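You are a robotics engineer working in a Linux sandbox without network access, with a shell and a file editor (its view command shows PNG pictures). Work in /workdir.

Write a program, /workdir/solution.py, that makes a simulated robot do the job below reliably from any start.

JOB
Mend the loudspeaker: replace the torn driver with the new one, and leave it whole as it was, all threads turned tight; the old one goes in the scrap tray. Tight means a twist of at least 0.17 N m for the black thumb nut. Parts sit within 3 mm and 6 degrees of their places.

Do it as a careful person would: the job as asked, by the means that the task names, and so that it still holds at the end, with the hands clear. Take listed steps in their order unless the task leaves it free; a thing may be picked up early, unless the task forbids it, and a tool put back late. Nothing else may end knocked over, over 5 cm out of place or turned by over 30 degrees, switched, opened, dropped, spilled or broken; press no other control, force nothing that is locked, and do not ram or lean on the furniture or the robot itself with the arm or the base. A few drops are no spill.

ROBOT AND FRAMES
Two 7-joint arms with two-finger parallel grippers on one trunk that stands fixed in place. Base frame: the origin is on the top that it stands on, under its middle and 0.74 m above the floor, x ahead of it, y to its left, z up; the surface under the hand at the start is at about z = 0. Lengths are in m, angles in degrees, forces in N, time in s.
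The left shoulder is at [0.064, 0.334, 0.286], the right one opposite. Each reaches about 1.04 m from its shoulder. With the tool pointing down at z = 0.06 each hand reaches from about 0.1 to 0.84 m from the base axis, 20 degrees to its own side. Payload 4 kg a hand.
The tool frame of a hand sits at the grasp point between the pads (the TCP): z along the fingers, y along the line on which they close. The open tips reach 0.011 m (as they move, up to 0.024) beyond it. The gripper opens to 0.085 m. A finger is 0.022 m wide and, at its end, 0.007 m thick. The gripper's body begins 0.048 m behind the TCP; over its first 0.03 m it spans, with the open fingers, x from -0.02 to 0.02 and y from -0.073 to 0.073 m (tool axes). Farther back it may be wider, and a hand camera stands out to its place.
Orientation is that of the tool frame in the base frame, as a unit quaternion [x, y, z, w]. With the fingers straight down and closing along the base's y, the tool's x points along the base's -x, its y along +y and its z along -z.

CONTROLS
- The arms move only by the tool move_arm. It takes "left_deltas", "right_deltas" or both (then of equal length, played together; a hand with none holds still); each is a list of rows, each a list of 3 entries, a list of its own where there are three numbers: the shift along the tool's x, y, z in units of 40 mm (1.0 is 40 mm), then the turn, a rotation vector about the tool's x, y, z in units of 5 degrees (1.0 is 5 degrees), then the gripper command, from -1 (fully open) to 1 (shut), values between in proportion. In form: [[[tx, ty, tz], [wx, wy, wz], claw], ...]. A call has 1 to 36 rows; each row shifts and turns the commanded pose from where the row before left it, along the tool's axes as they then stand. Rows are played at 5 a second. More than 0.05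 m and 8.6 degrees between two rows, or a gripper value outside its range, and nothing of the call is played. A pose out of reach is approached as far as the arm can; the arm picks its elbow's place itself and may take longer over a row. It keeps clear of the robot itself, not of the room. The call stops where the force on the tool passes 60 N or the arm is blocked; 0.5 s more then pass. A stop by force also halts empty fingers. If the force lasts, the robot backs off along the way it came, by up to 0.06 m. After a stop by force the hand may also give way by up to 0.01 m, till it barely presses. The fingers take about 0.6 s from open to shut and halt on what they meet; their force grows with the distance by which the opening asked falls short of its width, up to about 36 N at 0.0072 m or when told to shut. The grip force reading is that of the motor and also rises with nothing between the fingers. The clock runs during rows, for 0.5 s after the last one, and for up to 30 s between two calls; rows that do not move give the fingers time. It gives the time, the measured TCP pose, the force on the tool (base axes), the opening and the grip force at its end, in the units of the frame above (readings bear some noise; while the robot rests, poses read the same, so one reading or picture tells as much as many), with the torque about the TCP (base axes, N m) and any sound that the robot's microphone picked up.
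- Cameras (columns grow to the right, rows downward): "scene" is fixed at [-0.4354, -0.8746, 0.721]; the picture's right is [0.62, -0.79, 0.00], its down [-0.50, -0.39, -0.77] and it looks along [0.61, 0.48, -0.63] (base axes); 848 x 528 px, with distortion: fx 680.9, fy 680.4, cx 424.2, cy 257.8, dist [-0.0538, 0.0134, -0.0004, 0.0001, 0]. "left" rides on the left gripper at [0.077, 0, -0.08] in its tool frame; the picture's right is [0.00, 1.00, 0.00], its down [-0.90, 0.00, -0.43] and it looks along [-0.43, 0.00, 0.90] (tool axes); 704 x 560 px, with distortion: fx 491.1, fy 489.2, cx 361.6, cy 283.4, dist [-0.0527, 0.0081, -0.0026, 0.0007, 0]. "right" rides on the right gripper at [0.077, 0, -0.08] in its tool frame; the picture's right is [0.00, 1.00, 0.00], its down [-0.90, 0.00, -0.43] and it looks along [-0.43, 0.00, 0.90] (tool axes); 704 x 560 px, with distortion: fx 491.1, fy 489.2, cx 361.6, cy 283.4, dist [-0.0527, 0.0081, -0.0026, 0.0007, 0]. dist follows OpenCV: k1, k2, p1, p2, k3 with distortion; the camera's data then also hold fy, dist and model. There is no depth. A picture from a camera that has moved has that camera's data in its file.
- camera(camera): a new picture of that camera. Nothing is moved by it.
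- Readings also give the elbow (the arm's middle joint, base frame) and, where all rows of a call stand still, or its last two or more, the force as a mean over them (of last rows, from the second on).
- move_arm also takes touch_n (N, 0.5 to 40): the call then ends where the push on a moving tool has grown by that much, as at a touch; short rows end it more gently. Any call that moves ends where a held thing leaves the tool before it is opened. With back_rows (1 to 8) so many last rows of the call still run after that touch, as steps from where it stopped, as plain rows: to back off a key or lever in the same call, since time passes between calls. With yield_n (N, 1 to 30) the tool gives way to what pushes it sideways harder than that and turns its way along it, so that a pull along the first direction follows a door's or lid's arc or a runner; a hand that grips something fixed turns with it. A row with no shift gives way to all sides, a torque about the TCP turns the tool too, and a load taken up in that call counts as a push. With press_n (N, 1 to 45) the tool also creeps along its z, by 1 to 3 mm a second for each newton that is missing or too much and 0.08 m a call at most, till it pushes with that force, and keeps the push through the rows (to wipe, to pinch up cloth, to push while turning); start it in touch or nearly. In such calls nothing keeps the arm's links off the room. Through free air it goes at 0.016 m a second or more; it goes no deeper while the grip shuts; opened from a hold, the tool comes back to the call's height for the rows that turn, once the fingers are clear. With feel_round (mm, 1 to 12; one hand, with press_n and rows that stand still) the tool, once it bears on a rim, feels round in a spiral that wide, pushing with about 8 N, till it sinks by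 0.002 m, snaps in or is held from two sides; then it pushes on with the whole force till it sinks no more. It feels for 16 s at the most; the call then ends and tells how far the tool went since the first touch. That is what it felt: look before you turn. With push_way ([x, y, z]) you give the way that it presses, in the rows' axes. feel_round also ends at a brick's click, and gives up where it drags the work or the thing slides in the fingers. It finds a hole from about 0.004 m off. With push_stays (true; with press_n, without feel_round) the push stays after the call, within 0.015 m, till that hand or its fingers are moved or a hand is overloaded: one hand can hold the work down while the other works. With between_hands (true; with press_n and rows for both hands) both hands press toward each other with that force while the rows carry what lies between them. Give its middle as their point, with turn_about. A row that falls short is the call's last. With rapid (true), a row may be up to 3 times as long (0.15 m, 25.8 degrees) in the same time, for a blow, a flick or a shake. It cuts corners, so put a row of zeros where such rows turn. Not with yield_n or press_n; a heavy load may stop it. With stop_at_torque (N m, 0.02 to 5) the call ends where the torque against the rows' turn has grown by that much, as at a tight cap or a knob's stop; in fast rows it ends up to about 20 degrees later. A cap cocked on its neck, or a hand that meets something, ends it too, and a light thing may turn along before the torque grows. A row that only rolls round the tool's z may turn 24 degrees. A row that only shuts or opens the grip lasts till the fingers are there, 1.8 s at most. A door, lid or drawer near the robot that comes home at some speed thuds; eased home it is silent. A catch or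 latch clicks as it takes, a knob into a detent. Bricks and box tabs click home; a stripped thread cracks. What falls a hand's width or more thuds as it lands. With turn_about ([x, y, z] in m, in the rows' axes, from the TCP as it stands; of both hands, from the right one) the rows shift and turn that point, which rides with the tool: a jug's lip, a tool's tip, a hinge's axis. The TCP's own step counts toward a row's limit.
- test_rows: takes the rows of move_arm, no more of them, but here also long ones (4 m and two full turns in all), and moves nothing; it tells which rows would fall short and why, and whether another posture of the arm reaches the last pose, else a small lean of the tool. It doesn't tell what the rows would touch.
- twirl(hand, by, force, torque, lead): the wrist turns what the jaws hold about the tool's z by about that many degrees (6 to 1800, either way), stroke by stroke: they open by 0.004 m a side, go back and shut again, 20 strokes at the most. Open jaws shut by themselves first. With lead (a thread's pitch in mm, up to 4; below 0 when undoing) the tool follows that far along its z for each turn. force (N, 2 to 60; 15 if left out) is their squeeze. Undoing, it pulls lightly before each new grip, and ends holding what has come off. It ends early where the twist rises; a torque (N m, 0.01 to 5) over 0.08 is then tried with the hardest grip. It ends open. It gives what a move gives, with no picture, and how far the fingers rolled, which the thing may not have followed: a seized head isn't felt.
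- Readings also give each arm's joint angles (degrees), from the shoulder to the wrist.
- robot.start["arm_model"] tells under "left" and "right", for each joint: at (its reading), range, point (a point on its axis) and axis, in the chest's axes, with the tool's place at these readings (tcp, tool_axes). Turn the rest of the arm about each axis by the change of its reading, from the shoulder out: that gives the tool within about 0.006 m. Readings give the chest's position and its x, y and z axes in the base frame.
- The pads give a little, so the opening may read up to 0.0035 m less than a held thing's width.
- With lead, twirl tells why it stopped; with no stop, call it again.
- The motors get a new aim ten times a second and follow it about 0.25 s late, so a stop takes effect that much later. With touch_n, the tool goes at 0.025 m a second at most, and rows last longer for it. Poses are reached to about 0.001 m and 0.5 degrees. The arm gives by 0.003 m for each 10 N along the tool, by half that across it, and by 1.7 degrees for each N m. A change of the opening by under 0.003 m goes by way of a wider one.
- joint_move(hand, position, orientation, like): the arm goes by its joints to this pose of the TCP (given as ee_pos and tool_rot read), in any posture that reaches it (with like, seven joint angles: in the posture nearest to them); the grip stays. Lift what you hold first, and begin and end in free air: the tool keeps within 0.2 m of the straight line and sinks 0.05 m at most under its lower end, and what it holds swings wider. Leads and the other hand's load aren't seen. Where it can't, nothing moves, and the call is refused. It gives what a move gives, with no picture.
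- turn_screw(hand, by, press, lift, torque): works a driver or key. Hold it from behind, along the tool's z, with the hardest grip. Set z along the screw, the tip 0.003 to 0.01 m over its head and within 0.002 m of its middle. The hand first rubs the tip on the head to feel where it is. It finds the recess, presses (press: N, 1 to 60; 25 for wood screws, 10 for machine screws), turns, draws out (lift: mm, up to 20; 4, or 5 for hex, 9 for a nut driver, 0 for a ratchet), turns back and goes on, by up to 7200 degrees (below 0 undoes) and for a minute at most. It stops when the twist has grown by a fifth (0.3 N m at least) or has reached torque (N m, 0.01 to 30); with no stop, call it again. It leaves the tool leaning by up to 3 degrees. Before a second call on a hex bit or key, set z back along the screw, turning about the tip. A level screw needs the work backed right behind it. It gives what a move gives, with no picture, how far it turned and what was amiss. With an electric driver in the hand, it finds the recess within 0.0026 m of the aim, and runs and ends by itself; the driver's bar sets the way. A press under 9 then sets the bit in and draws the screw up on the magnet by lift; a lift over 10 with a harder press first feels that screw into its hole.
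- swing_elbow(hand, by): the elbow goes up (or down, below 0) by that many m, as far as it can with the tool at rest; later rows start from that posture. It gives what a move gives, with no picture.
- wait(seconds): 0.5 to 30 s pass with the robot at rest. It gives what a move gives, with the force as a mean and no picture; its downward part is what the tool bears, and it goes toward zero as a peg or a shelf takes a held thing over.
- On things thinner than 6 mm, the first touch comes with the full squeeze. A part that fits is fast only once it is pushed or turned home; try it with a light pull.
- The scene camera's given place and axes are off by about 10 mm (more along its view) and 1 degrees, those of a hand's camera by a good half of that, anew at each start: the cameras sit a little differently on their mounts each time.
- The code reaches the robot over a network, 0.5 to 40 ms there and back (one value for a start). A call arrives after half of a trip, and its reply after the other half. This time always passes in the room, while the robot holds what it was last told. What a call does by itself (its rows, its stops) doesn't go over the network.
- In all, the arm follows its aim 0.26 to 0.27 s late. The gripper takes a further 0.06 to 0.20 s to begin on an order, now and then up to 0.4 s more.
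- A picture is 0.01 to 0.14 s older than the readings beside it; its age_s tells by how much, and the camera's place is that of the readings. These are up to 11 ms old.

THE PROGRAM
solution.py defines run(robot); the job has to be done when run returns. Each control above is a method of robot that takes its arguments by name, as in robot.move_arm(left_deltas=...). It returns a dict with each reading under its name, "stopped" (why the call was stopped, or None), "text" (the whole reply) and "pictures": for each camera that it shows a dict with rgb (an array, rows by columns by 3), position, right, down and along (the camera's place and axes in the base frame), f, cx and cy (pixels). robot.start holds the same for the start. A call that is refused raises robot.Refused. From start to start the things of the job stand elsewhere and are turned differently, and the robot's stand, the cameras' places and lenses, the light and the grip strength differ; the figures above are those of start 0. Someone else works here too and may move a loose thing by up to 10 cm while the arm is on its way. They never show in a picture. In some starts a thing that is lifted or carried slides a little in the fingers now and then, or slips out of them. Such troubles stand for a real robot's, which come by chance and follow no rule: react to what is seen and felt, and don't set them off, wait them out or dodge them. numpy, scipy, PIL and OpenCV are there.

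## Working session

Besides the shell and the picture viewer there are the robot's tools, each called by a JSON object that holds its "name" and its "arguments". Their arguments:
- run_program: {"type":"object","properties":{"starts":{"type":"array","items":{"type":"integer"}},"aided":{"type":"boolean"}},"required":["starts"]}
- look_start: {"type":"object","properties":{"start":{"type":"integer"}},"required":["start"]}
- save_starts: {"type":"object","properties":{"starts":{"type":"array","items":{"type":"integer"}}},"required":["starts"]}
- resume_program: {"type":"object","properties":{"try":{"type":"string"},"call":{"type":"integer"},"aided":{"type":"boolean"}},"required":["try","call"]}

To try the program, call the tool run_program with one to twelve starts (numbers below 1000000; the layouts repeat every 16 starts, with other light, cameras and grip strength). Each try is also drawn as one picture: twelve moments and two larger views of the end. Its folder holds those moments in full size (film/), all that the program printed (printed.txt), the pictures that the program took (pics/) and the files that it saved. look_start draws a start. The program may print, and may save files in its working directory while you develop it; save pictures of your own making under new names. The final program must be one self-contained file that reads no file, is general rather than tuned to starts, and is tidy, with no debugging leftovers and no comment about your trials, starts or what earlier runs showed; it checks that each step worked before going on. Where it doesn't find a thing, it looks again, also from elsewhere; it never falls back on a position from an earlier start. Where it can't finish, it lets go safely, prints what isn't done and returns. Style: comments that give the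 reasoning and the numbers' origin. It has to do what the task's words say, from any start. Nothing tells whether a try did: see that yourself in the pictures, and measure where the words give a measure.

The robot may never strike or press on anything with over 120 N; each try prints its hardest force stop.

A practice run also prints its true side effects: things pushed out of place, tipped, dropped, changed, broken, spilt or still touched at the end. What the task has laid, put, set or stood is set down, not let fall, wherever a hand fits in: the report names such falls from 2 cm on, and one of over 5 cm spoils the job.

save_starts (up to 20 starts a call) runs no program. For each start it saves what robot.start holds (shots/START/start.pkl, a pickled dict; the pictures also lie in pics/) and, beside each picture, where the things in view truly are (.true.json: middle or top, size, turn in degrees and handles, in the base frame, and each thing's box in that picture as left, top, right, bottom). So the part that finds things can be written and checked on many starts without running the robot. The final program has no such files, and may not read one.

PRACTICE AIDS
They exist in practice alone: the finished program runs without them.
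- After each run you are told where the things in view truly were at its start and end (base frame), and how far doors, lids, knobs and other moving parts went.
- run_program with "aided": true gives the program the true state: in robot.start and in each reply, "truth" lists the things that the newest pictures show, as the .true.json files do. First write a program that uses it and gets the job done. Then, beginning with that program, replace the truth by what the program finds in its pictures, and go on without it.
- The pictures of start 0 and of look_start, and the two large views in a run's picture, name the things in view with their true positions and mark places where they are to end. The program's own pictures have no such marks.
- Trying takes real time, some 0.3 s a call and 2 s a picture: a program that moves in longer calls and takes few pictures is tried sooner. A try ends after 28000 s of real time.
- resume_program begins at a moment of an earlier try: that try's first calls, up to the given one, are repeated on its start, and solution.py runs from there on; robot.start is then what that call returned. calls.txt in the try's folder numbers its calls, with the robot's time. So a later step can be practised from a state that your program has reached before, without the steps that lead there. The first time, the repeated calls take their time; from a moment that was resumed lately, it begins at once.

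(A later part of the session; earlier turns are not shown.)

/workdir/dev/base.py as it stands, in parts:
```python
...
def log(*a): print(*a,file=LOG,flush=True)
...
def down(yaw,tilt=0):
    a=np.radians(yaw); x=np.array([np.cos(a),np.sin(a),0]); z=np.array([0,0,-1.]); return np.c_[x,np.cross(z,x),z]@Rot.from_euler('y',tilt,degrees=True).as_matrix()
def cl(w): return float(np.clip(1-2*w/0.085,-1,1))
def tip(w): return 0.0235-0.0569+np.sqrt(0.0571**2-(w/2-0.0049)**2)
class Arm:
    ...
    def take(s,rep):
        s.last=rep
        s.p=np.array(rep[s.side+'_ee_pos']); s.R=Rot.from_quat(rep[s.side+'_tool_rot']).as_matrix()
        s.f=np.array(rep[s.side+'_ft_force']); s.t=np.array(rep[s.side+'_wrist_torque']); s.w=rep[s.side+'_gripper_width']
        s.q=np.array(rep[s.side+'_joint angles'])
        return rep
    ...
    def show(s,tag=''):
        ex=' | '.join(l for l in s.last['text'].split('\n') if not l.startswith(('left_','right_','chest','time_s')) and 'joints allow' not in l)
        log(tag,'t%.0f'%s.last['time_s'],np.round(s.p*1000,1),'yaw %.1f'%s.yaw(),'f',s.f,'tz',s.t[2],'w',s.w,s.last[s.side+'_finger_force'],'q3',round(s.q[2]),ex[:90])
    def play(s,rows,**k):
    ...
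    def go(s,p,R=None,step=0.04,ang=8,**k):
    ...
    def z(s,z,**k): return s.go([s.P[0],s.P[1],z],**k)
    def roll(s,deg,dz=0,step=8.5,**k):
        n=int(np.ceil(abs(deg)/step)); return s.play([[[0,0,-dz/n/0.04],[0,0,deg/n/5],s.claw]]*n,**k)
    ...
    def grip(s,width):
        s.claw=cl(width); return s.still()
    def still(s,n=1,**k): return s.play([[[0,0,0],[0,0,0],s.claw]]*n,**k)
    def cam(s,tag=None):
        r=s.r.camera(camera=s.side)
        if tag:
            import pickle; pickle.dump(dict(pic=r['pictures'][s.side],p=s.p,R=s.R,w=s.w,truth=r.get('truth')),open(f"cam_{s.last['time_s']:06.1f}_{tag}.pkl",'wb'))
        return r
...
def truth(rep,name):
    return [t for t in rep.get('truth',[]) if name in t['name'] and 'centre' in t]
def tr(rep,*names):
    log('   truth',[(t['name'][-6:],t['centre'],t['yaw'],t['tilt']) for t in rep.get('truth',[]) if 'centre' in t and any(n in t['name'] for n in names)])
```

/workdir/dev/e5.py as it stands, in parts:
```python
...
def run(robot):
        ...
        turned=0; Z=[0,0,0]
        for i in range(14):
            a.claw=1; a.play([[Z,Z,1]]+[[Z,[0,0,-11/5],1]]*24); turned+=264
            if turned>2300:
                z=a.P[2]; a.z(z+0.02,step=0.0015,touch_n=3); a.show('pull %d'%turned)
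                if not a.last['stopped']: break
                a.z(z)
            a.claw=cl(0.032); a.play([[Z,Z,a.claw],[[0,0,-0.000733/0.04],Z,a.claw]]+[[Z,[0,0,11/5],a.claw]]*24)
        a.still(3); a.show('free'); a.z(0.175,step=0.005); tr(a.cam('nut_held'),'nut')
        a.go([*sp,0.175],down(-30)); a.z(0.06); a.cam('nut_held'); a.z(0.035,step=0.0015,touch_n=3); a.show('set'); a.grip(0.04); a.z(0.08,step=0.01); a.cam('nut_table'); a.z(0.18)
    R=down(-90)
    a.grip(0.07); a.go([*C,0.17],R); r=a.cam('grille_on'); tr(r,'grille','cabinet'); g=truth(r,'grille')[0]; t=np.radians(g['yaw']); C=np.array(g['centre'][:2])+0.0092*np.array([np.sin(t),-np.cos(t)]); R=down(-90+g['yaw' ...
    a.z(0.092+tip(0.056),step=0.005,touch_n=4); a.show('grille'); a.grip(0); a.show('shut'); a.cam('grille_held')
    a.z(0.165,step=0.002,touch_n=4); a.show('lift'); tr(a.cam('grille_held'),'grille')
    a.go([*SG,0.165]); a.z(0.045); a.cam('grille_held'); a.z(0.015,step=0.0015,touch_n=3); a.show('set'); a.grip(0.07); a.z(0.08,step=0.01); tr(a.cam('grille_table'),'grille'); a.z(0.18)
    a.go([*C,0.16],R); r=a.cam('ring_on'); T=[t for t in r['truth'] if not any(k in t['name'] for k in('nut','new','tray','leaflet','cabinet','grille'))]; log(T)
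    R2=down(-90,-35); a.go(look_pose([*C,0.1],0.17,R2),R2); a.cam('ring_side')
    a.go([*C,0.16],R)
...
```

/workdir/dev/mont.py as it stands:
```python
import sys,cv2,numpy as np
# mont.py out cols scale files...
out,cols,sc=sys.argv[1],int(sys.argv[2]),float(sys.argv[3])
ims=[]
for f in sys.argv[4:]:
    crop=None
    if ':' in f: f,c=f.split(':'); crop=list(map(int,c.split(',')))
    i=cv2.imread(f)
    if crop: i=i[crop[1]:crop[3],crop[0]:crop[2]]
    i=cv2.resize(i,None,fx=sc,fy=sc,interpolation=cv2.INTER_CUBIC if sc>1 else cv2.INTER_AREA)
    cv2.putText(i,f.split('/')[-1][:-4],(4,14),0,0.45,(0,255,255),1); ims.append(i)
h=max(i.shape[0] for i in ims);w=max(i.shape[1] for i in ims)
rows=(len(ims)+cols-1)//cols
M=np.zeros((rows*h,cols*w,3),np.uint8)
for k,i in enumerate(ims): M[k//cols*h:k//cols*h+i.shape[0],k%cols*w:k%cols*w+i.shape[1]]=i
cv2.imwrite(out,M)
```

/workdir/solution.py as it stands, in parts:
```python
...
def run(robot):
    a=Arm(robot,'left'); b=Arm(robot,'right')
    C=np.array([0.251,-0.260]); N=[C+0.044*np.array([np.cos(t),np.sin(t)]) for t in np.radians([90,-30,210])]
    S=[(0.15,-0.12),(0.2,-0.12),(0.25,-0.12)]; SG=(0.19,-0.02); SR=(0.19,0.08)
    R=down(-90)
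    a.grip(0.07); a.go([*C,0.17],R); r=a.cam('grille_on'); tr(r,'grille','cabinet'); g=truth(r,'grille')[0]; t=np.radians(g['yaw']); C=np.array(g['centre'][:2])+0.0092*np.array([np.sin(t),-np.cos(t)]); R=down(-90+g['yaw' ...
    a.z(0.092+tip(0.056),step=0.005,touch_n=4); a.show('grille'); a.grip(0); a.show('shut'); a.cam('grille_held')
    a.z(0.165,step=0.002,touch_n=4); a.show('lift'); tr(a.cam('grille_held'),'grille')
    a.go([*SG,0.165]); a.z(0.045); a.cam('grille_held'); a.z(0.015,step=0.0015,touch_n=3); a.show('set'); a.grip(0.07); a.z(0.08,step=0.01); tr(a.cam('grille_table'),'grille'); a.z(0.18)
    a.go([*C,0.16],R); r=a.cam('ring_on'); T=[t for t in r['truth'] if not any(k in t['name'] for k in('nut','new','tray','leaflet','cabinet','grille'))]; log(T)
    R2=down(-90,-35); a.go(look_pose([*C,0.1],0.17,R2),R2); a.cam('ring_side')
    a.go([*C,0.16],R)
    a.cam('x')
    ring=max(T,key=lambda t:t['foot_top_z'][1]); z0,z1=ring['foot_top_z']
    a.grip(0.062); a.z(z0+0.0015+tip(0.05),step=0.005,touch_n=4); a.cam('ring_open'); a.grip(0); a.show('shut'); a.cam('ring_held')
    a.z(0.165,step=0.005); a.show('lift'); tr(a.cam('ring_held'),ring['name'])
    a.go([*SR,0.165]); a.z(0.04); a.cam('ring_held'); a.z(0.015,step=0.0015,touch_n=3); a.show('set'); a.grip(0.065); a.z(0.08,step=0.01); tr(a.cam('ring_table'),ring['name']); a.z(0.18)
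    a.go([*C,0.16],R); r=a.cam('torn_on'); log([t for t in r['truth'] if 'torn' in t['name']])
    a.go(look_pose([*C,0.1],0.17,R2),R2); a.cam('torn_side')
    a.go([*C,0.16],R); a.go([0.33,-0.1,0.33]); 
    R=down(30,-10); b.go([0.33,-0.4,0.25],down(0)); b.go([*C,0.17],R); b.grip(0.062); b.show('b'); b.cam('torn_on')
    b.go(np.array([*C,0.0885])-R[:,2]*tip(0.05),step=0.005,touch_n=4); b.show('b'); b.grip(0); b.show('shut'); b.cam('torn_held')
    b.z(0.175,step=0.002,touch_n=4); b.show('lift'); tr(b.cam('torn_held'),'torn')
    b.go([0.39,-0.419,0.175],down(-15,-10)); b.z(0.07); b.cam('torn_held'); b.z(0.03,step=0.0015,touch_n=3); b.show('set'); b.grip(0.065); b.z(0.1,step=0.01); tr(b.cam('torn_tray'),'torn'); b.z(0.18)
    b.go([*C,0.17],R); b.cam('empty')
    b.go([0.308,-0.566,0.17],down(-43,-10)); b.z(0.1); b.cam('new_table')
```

View /tmp/m.png

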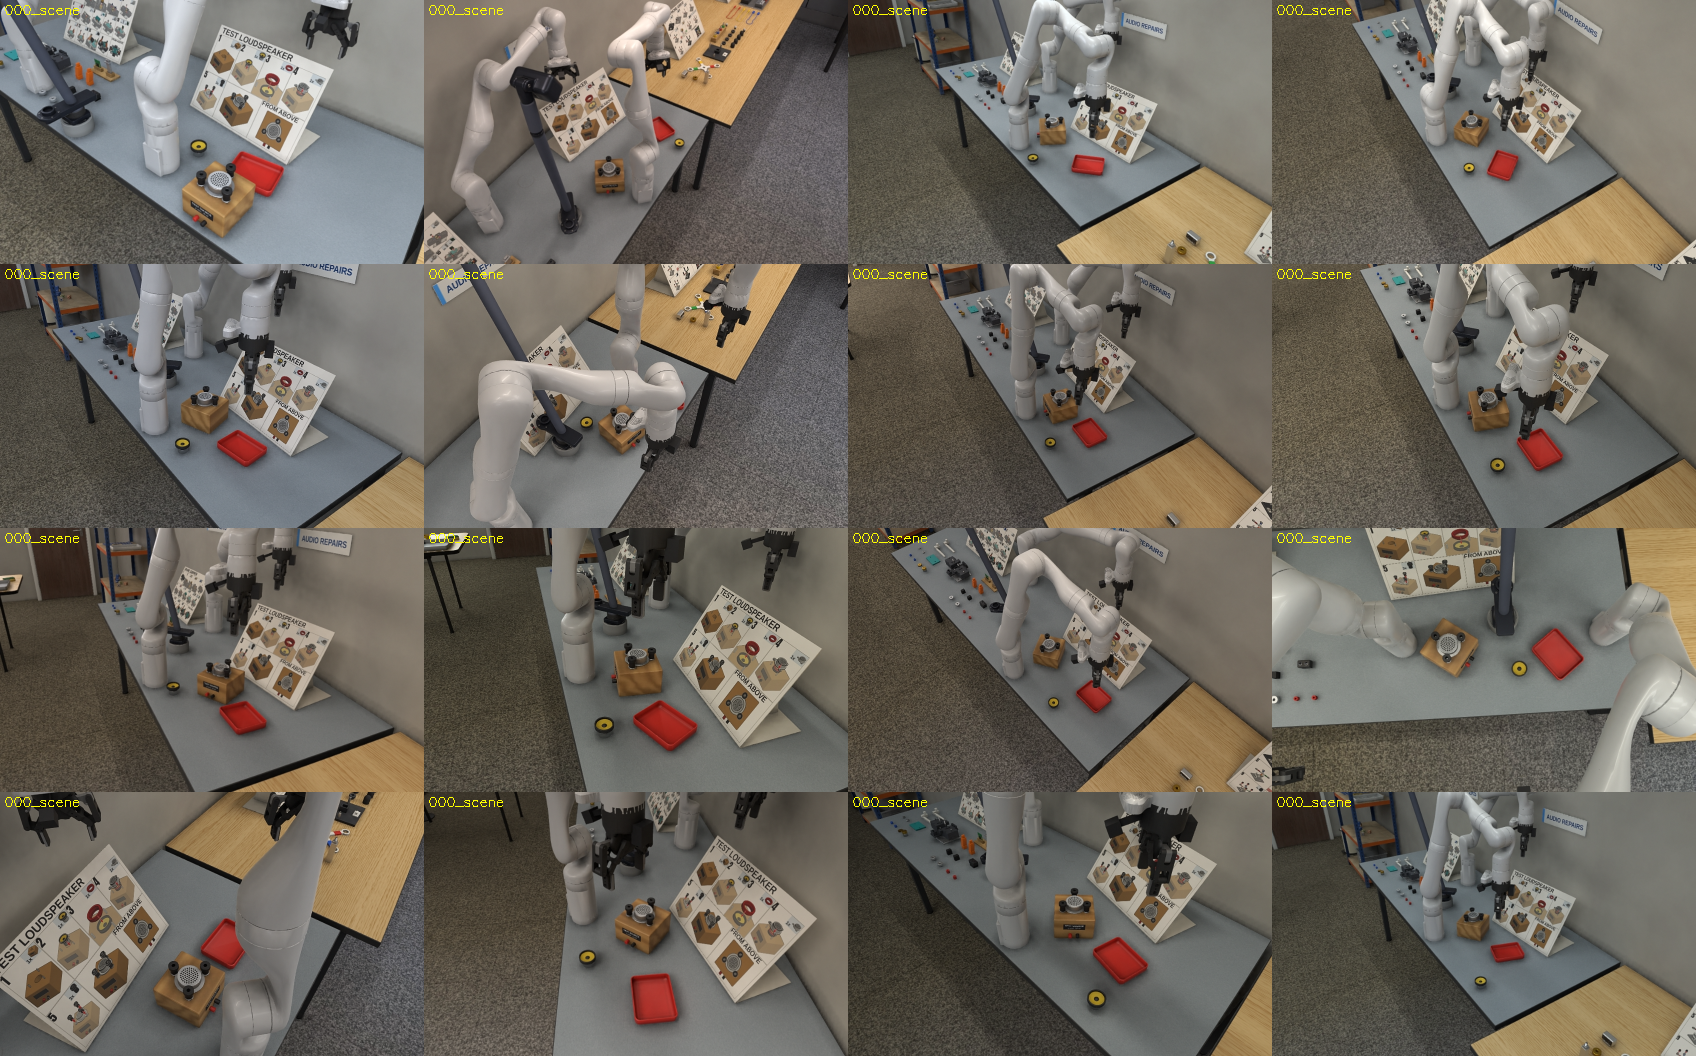

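View /tmp/p.png

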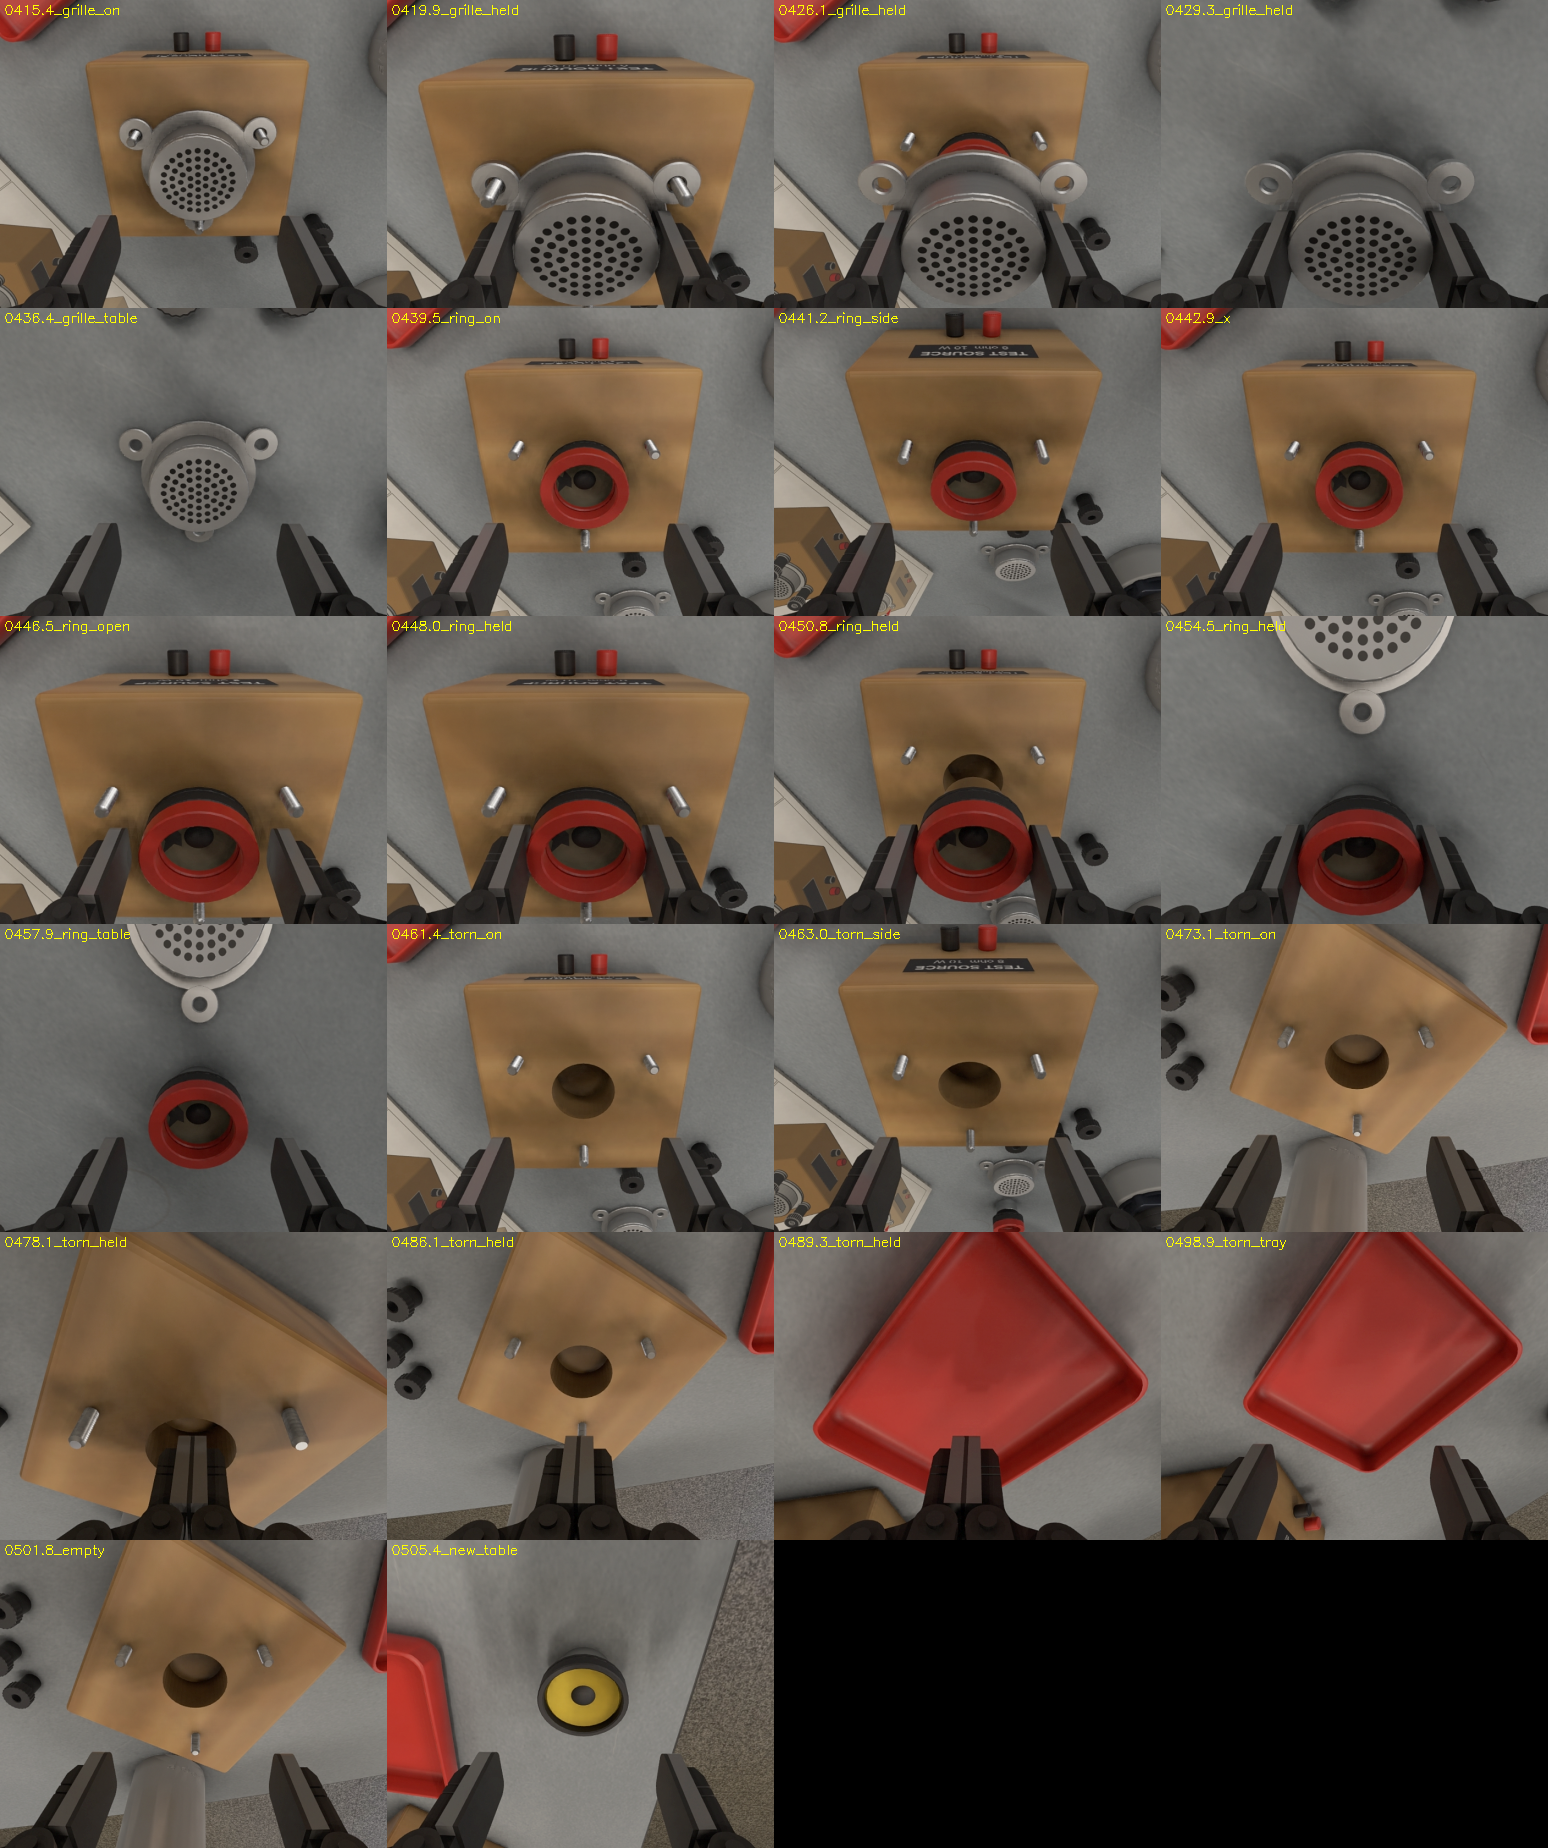

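```bash
cd /workdir; python dev/mont.py /tmp/m.png 2 2.4 shots/0/pics/000_scene.png:370,40,680,340 shots/12/pics/000_scene.png:0,90,340,520; python - <<'E'
import json,numpy as np
for i in range(16):
    t=json.load(open(f'shots/{i}/pics/000_scene.true.json'))['things']
    d={}
    for f in ('scene','left','right'):
        for x in json.load(open(f'shots/{i}/pics/000_{f}.true.json'))['things']:
            if 'centre' in x and x['name']!='black thumb nut': d[x['name']]=x
    print(i,' | '.join(f"{k.split()[-1][:4]}{'N' if 'new' in k else ''} {v['centre'][0]:.3f},{v['centre'][1]:.3f} y{v['yaw']:.0f}" for k,v in sorted(d.items()) if k.split()[-1] in('cabinet','leaflet','tray') or 'new' in k))
print(json.load(open('shots/0/pics/000_scene.true.json'))['things'][0])
E
```

```text
0 cabi 0.023,-0.550 y-91 | leaf 0.400,-0.416 y-97 | drivN 0.156,-0.381 y-56 | tray 0.184,-0.562 y98
1 cabi 0.156,-0.200 y-98 | leaf 0.518,-0.136 y-53 | drivN 0.291,-0.581 y-74 | tray 0.423,-0.513 y22
2 cabi 0.197,-0.237 y-74 | leaf 0.501,-0.176 y-39 | drivN 0.164,-0.465 y-129 | tray 0.419,-0.443 y0
3 cabi 0.207,-0.256 y-101 | leaf 0.500,-0.138 y-39 | drivN 0.265,-0.481 y165 | tray 0.407,-0.414 y83
4 cabi 0.222,-0.246 y-114 | leaf 0.472,-0.185 y-46 | drivN 0.188,-0.437 y138 | tray 0.383,-0.399 y143
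5 cabi 0.161,0.154 y77 | drivN 0.016,0.110 y-139 | tray 0.223,0.416 y-60
6 cabi 0.209,-0.282 y-52 | leaf 0.341,-0.016 y-44 | drivN 0.230,-0.502 y-67 | tray 0.382,-0.382 y-45
7 cabi 0.228,-0.359 y-61 | leaf 0.405,-0.110 y-34 | drivN 0.335,-0.569 y21 | tray 0.453,-0.452 y-45
8 cabi 0.324,-0.312 y-14 | leaf 0.499,-0.129 y-38 | drivN 0.161,-0.379 y30 | tray 0.453,-0.452 y-45
9 cabi 0.232,-0.284 y-54 | leaf 0.509,-0.190 y-46 | drivN 0.262,-0.516 y-11 | tray 0.391,-0.425 y159
10 cabi 0.218,-0.225 y-103 | leaf 0.499,-0.185 y-45 | drivN 0.268,-0.506 y34 | tray 0.453,-0.452 y-45
11 cabi 0.096,-0.167 y144 | drivN 0.168,0.041 y89
12 cabi 0.239,-0.253 y-41 | leaf 0.373,-0.022 y-36 | tray 0.382,-0.382 y-45
13 cabi 0.277,-0.279 y5 | leaf 0.499,-0.134 y-30 | drivN 0.226,-0.473 y-1 | tray 0.453,-0.452 y-45
14 cabi 0.251,-0.267 y0 | leaf 0.499,-0.113 y-60 | drivN 0.308,-0.566 y108 | tray 0.390,-0.419 y-57
15 cabi 0.236,-0.250 y-98 | leaf 0.533,-0.177 y-40 | drivN 0.374,-0.647 y60 | tray 0.444,-0.400 y-154
{'name': 'loudspeaker cabinet', 'centre': [0.023, -0.55, 0.051], 'size': [0.13, 0.144, 0.102], 'yaw': -91.0, 'tilt': 0, 'foot_top_z': [0.0, 0.102], 'box': [364, 322, 511, 476]}
```

View /tmp/m.png

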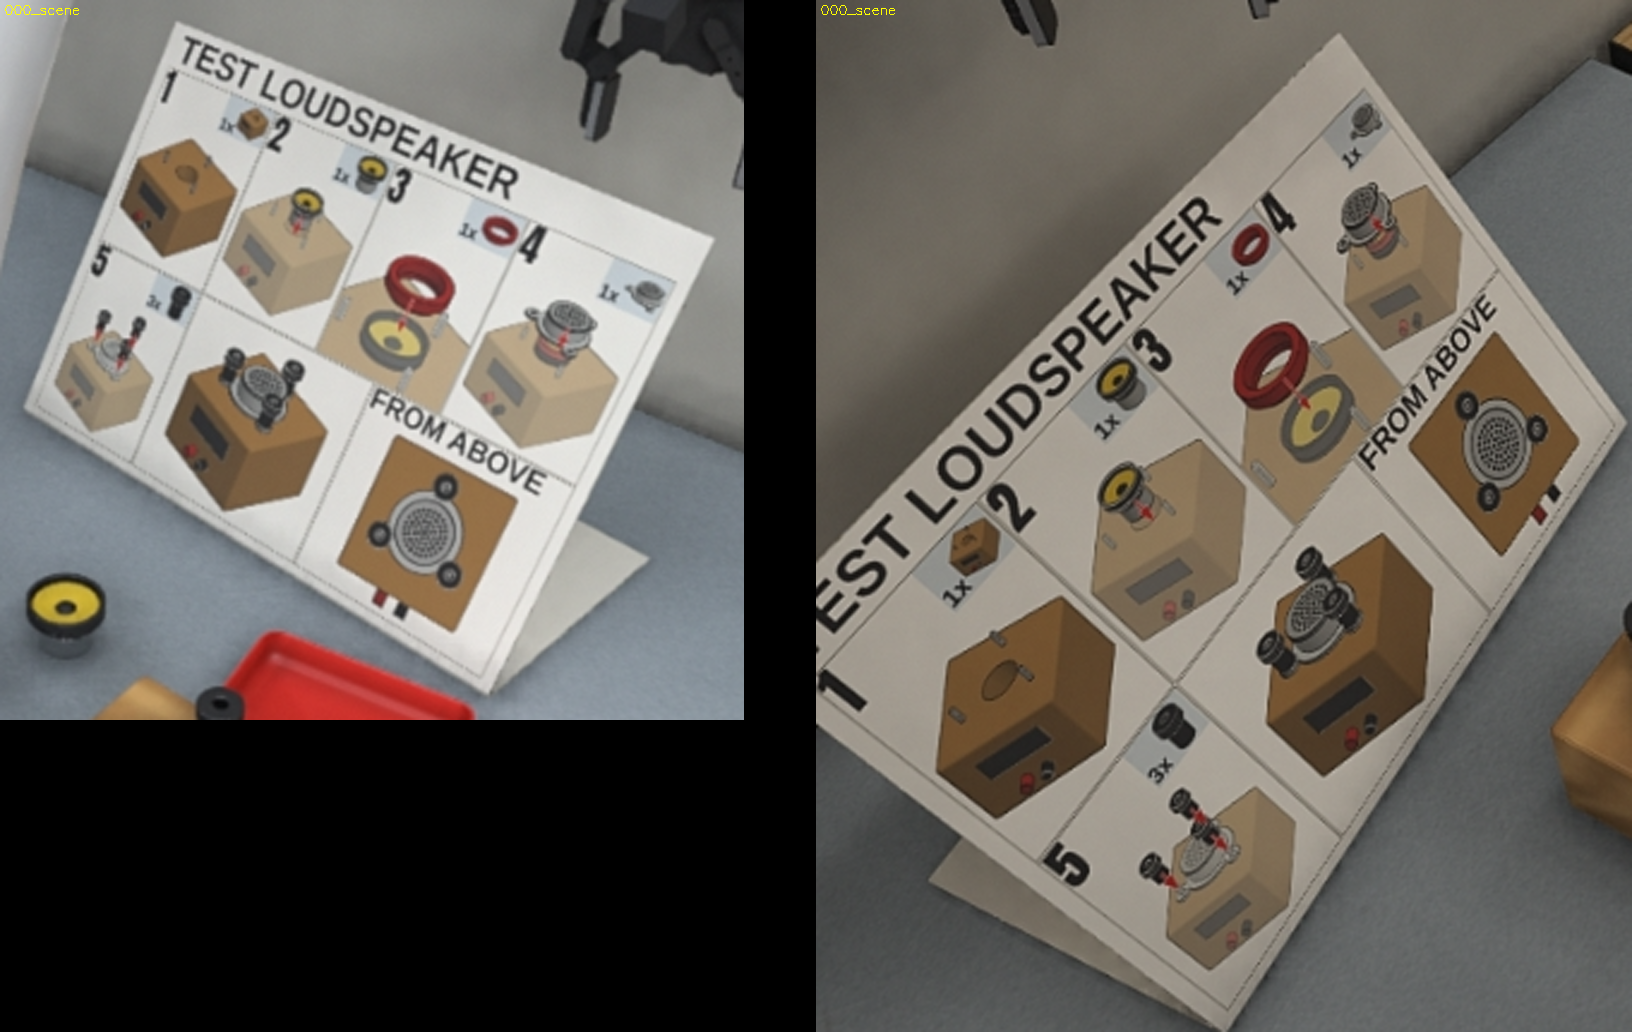

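```bash
cd /workdir; head -c 600 runs/009_start14/calls.txt; echo; grep -n "" runs/008_start14/calls.txt | sed -n '118,150p' | cut -c1-160; echo; cut -c1-220 runs/009_start14/log.txt | head -40; cut -c1-200 runs/009_start14/printed.txt | head
```

```text
1 8.2 s joint_move
2 14.4 s joint_move
3 16.7 s move_arm
4 17.5 s move_arm
5 17.5 s camera
6 18.7 s move_arm
7 19.4 s move_arm
8 19.4 s camera
9 21.8 s move_arm
10 22.6 s move_arm
11 22.6 s camera
12 24.9 s move_arm
13 25.7 s move_arm
14 25.7 s camera
15 28.1 s move_arm
16 28.8 s move_arm
17 28.9 s camera
18 30.2 s move_arm
19 34.2 s move_arm
20 34.2 s camera
21 35.0 s move_arm
22 35.0 s test_rows
23 38.0 s move_arm
24 39.1 s move_arm
25 39.1 s camera
26 44.9 s move_arm
27 51.1 s move_arm
28 57.0 s move_arm
29 63.0 s move_arm
30 68.7 s move_arm
31 74.6 s move_arm
32 80.6 s move_arm
33 87.3 s m
118:118 398.6 s move_arm
119:119 400.0 s move_arm
120:120 400.0 s camera
121:121 403.0 s move_arm
122:122 404.1 s move_arm
123:123 404.2 s camera
124:124 407.2 s move_arm
125:125 408.2 s move_arm
126:126 409.5 s move_arm
127:127 409.6 s camera
128:128 410.7 s move_arm
129:129 411.9 s move_arm
130:130 414.1 s move_arm
131:131 414.2 s camera
132:132 414.9 s move_arm
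133:133 417.3 s move_arm
134:134 418.6 s move_arm
135:135 418.6 s camera
136:136 421.0 s move_arm
137:137 421.1 s camera
138:138 423.0 s move_arm
139:139 424.4 s move_arm
140:140 424.4 s camera
141:141 428.4 s move_arm
142:142 429.7 s move_arm
143:143 431.5 s move_arm
144:144 431.5 s camera
145:145 432.7 s move_arm
146:146 434.6 s move_arm
147:147 434.6 s camera
148:148 436.4 s move_arm
149:149 436.5 s camera
150:150 438.5 s move_arm

   truth [('abinet', [0.252, -0.268, 0.051], 0.0, 0), ('grille', [0.252, -0.252, 0.097], 0.0, 0)]
grille t418 [ 252.2 -261.7  109.6] yaw -90.3 f [-0.8  0.5 -0.3] tz 0.01 w 0.0706 0.0 q3 -10 
shut t420 [ 252.1 -261.8  110. ] yaw -90.3 f [-0.1 -0.6 -0.9] tz -0.01 w 0.0579 37.5 q3 -10 
lift t426 [ 252.2 -261.9  162.3] yaw -90.3 f [-0.7 -0.4 -1. ] tz 0.03 w 0.0579 37.9 q3 -11 
   truth [('grille', [0.252, -0.252, 0.149], 0.0, 0)]
set t433 [190.8 -19.5  24.7] yaw -90.3 f [ 0.3 -0.3 -0.3] tz -0.01 w 0.0579 38.0 q3 -8 stopped in row 16 (left hand): the force on the tool changed by as much as was asked; the 
   truth [('grille', [0.191, -0.009, 0.012], 0.0, 0)]
[{'name': 'red spacer ring', 'centre': [0.252, -0.261, 0.099], 'size': [0.05, 0.05, 0.013], 'yaw': 0.0, 'tilt': 0, 'foot_top_z': [0.092, 0.105]}, {'name': 'torn driver', 'centre': [0.252, -0.261, 0.078], 'size': [0.05, 0
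RESYNC [-0.0003 -0.0227  0.0025] t_elbow: [0.1, -0.4025, 0.6959]
left joints allow a turn about the tool's z of: [150.0, -190.0]
chest position: [0.0001, 0.0001, 0.2858]
chest axes: [[1.0, 0.0, 0.0], [0.0, 1.0, 0.0], [0.0, 0.0, 1.0]]
shut t448 [ 251.6 -261.3  113.1] yaw -90.0 f [-0.4  0.5  0.5] tz 0.0 w 0.0504 36.5 q3 -6 
lift t451 [ 251.6 -261.3  165.3] yaw -90.0 f [ 1.1  0.1 -0.6] tz 0.0 w 0.0504 37.5 q3 -7 
   truth [('r ring', [0.252, -0.261, 0.151], 0.0, 0)]
RESYNC [-0.0012  0.0008 -0.0075] 0.1011, -0.4035, 0.6984]
left joints allow a turn about the tool's z of: [220.0, -270.0]
chest position: [0.0001, 0.0001, 0.2858]
chest axes: [[1.0, 0.0, 0.0001], [0.0, 1.0, 0.0], [-0.0001, 0.0, 1.0]]
set t456 [190.7  80.   47.7] yaw -90.0 f [-0.5 -0.4  1.6] tz -0.05 w 0.0504 37.5 q3 -5 stopped in row 2 (left hand): the force on the tool changed by as much as was asked; the c
   truth [('r ring', [0.191, 0.081, 0.04], 0.0, 0)]
[]
RESYNC [ 0.0019 -0.0241  0.0035] lbow: [0.1002, -0.4044, 0.6977]
left joints allow a turn about the tool's z of: [160.0, -190.0]
chest position: [0.0001, 0.0001, 0.2858]
chest axes: [[1.0, 0.0, 0.0], [0.0, 1.0, 0.0], [0.0, 0.0, 1.0]]
b t473 [ 252.5 -260.2  170.4] yaw 30.1 f [-0.7  0.6  1. ] tz -0.01 w 0.0618 0.0 q3 -37 
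b t477 [ 255.1 -259.4  109. ] yaw 30.1 f [ 0.4 -0.8 -0.4] tz -0.01 w 0.0618 0.1 q3 -47 
shut t478 [ 255.1 -259.5  108.6] yaw 30.1 f [ 0.  -0.8 -0.3] tz 0.01 w 0.0 30.5 q3 -47 
lift t486 [ 256.2 -259.1  173.7] yaw 30.1 f [-0.2  0.  -0.2] tz 0.05 w 0.0 30.2 q3 -76 
   truth [('driver', [0.191, 0.081, 0.019], 0.0, 0)]
set t496 [ 392.4 -419.4   29.3] yaw -15.0 f [-0.5 -0.7  0.9] tz -0.02 w 0.0 30.9 q3 -42 stopped in row 27 (right hand): the force on the tool changed by as much as was asked; the
   truth [('driver', [0.191, 0.081, 0.019], 0.0, 0)]
```

```bash
cd /workdir; cat > dev/e7.py <<'E'
def near(rep,name,xy):
    t=truth(rep,name); return min(t,key=lambda k:np.linalg.norm(np.array(k['centre'][:2])-xy))
def trial(a,p0,zlo,offs,name,zhi,R=None):
    R0=a.A if R is None else R
    for o in offs:
        R=Rot.from_euler('z',o[2],degrees=True).as_matrix()@R0
        a.go([p0[0]+o[0]/1000,p0[1]+o[1]/1000,zhi],R); a.z(zlo,step=0.001,touch_n=5); f=a.f.copy(); st=bool(a.last['stopped']); a.still(3)
        a.show('%s %s stop%d f0 %s'%(name,o,st,f)); tr(a.cam('%s_%g_%g'%(name,o[0],o[1])),name,'cabinet'); a.z(zhi,step=0.004)
    a.go([p0[0],p0[1],zhi],R0)
def run(robot):
    a=Arm(robot,'left'); b=Arm(robot,'right'); Z=[0,0,0]
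    C=np.array([0.251,-0.260])
    S=[(0.15,-0.12),(0.2,-0.12),(0.25,-0.12)]; SG=(0.19,-0.02); SR=(0.19,0.08)
    R=down(-90)
    a.grip(0.07); a.go([*C,0.17],R); r=a.cam('grille_on'); tr(r,'grille','cabinet'); g=truth(r,'grille')[0]; t=np.radians(g['yaw']); C=np.array(g['centre'][:2])+0.0092*np.array([np.sin(t),-np.cos(t)]); R=down(-90+g['yaw']); a.go([*C,0.15],R)
    N=[C+0.044*np.array([np.cos(t),np.sin(t)]) for t in np.radians([90,-30,210])]
    a.z(0.110,step=0.005); a.grip(0); a.show('shut')
    a.z(0.165,step=0.004); a.show('lift')
    a.go([*SG,0.165]); a.z(0.035); a.z(0.015,step=0.0015,touch_n=3); a.show('set'); a.grip(0.07); a.z(0.18)
    a.go([*C,0.16],R)
    a.grip(0.062); a.z(0.0975+tip(0.05),step=0.005); a.grip(0); a.show('ring shut'); a.cam('ring_held')
    a.z(0.165,step=0.005); a.show('lift'); tr(a.cam('ring_held'),'ring','torn')
    a.go([*SR,0.165]); a.z(0.06); a.cam('ring_held'); a.z(0.015,step=0.0015,touch_n=3); a.show('set'); a.grip(0.065); a.z(0.08,step=0.01); tr(a.cam('ring_table'),'ring'); a.z(0.18)
    a.go([*C,0.16],R); r=a.cam('torn_on')
    a.z(0.0875+tip(0.05),step=0.005); a.grip(0); a.show('torn shut'); a.cam('torn_held'); z0=a.P[2]
    a.z(0.17,step=0.004); a.show('lift'); tr(a.cam('torn_held'),'torn')
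    trial(a,C,z0-0.004,[(0,0,0),(1.5,0,0),(3,0,0),(0,3,0),(0,4.5,0)],'torn',z0+0.032)
    a.z(z0-0.004,step=0.001,touch_n=5); a.show('in'); a.grip(0.062); a.z(0.17); tr(a.cam('torn_on'),'torn','cabinet')
    a.go([*SR,0.1],R); r=a.cam('ring_table'); p=truth(r,'ring')[0]['centre'][:2]; a.go([*p,0.05]); a.z(0.0055+tip(0.05),step=0.005); a.grip(0); a.show('ring shut'); a.z(0.165); a.go([*C,0.165]); a.cam('ring_held')
    z0=0.0975+tip(0.05)
    trial(a,C,z0-0.003,[(0,0,0),(1,0,0),(2,0,0),(0,2,0),(0,3,0)],'ring',z0+0.01)
    a.z(z0-0.004,step=0.001,touch_n=5); a.show('in'); a.grip(0.07); a.z(0.17); tr(a.cam('ring_on'),'ring','torn','cabinet')
    a.go([*SG,0.1],R); r=a.cam('grille_table'); g=truth(r,'grille')[0]; log(g); a.go([*SG,0.05]); a.z(0.025,step=0.005); a.grip(0); a.show('grille shut'); a.z(0.165); a.go([*C,0.165]); a.cam('grille_held')
    trial(a,C,0.107,[(0,0,0),(1,0,0),(2,0,0),(0,2,0),(0,0,2),(0,0,4)],'grille',0.133)
    a.z(0.106,step=0.001,touch_n=5); a.show('in'); a.grip(0.07); a.z(0.17); r=a.cam('grille_on'); tr(r,'grille','cabinet')
    g=truth(r,'grille')[0]; t=np.radians(g['yaw']); C=np.array(g['centre'][:2])+0.0092*np.array([np.sin(t),-np.cos(t)])
    N=[C+0.044*np.array([np.cos(t+u),np.sin(t+u)]) for u in np.radians([90,-30,210])]
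    for k,(n,sp) in enumerate(zip(N,S)):
        a.grip(0.04); a.go([*sp,0.17],down(-30)); a.z(0.09); p=near(a.cam('nut_table'),'nut',sp)['centre'][:2]; a.go([*p,0.06]); a.z(0.045,step=0.005); a.grip(0); a.show('nut shut'); a.z(0.175)
        a.go([*n,0.175],down(-70)); a.roll(-130,step=11); a.cam('nut_held')
        if k==0: trial(a,n,0.135,[(0,0,0),(1,0,0),(2,0,0),(0,2,0),(0,3,0)],'nut',0.152)
        a.z(0.152); a.z(0.135,step=0.001,touch_n=4); a.show('nut on'); tr(a.cam('nut_on'),'nut')
        turned=0
        if k==2:
            for i in range(3):
                a.take(robot.twirl(hand='left',by=1800,force=15,torque=0.22,lead=1.0)); a.P=a.p.copy(); a.A=a.R.copy(); a.show('twirl'); log(a.last['text'][-500:]); tr(a.cam('nut_on'),'nut','cabinet')
                if 'twist' in a.last['text'] and i>0: break
            a.claw=cl(0.035); a.z(0.175); continue
        for i in range(13):
            a.claw=1; dz=0.000733/24/0.04
            if i: a.still()
            if k==0: a.play([[[0,0,dz],[0,0,11/5],1]]*24,stop_at_torque=0.2)
            else: a.play([[[0,0,0],[0,0,11/5],1]]*24,stop_at_torque=0.2,press_n=4)
            a.show('turn %d'%i); log('    ',a.last['text'][-260:].replace('\n',' | ') if a.last['stopped'] else ''); 
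            if a.last['stopped'] and i>4:
                a.still(3); a.show('held')
                for j in range(4): a.play([[Z,[0,0,0.5/5],1]]*2+[[Z,Z,1]]*3); a.show('more')
                tr(a.cam('nut_on'),'nut','cabinet'); break
            if i in(0,1,4): tr(a.cam('nut_on'),'nut')
            a.claw=cl(0.032); a.play([[Z,Z,a.claw]]+[[Z,[0,0,-11/5],a.claw]]*24)
        a.grip(0.036); a.z(0.175); a.go([*n,0.175],down(-70))
    a.go([0.3,-0.1,0.3])
E
cat dev/base.py dev/e7.py > solution.py; cp runs/008_start14/solution.py /tmp/s8.py; diff <(sed -n 1,75p runs/009_start14/solution.py) dev/base.py | head
```

```text
75a76
>     log('   truth',[(t['name'][-6:],t['centre'],t['yaw'],t['tilt']) for t in rep.get('truth',[]) if 'centre' in t and any(n in t['name'] for n in names)])
```

{"name": "resume_program", "arguments": {"try": "008_start14", "call": 129, "aided": true}}

```text
start 14: the program ran to its end; ended at 1015 s after 293 calls; force stops 0; side effects: none; picture: runs/010_start14/film.png
truly, at the start (base frame, m): loudspeaker cabinet middle [0.251, -0.267, 0.051], turned 0.0 degrees; new driver middle [0.308, -0.566, 0.019], turned 108.0 degrees; round grille middle [0.251, -0.251, 0.097], turned 0.0 degrees; black thumb nut middle [0.251, -0.216, 0.104], turned 0.0 degrees; black thumb nut middle [0.289, -0.282, 0.104], turned 0.0 degrees; black thumb nut middle [0.213, -0.282, 0.104], turned 0.0 degrees; scrap tray top [0.39, -0.419, 0.004], turned -57.0 degrees; loudspeaker leaflet middle [0.499, -0.113, 0.133], turned -60.0 degrees; scrap tray middle [0.39, -0.419, 0.013], turned -57.0 degrees
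truly, at the end (base frame, m): loudspeaker cabinet middle [0.245, -0.318, 0.051], turned -15.0 degrees; new driver middle [0.308, -0.566, 0.019], turned 108.0 degrees; round grille middle [0.249, -0.303, 0.097], turned -15.0 degrees; black thumb nut middle [0.243, -0.265, 0.098], turned 30.0 degrees; black thumb nut middle [0.278, -0.342, 0.107], turned 70.0 degrees; black thumb nut middle [0.117, -0.162, 0.011], turned 152.0 degrees; scrap tray top [0.39, -0.419, 0.004], turned -57.0 degrees; loudspeaker leaflet middle [0.499, -0.113, 0.133], turned -60.0 degrees; scrap tray middle [0.39, -0.419, 0.013], turned -57.0 degrees
```

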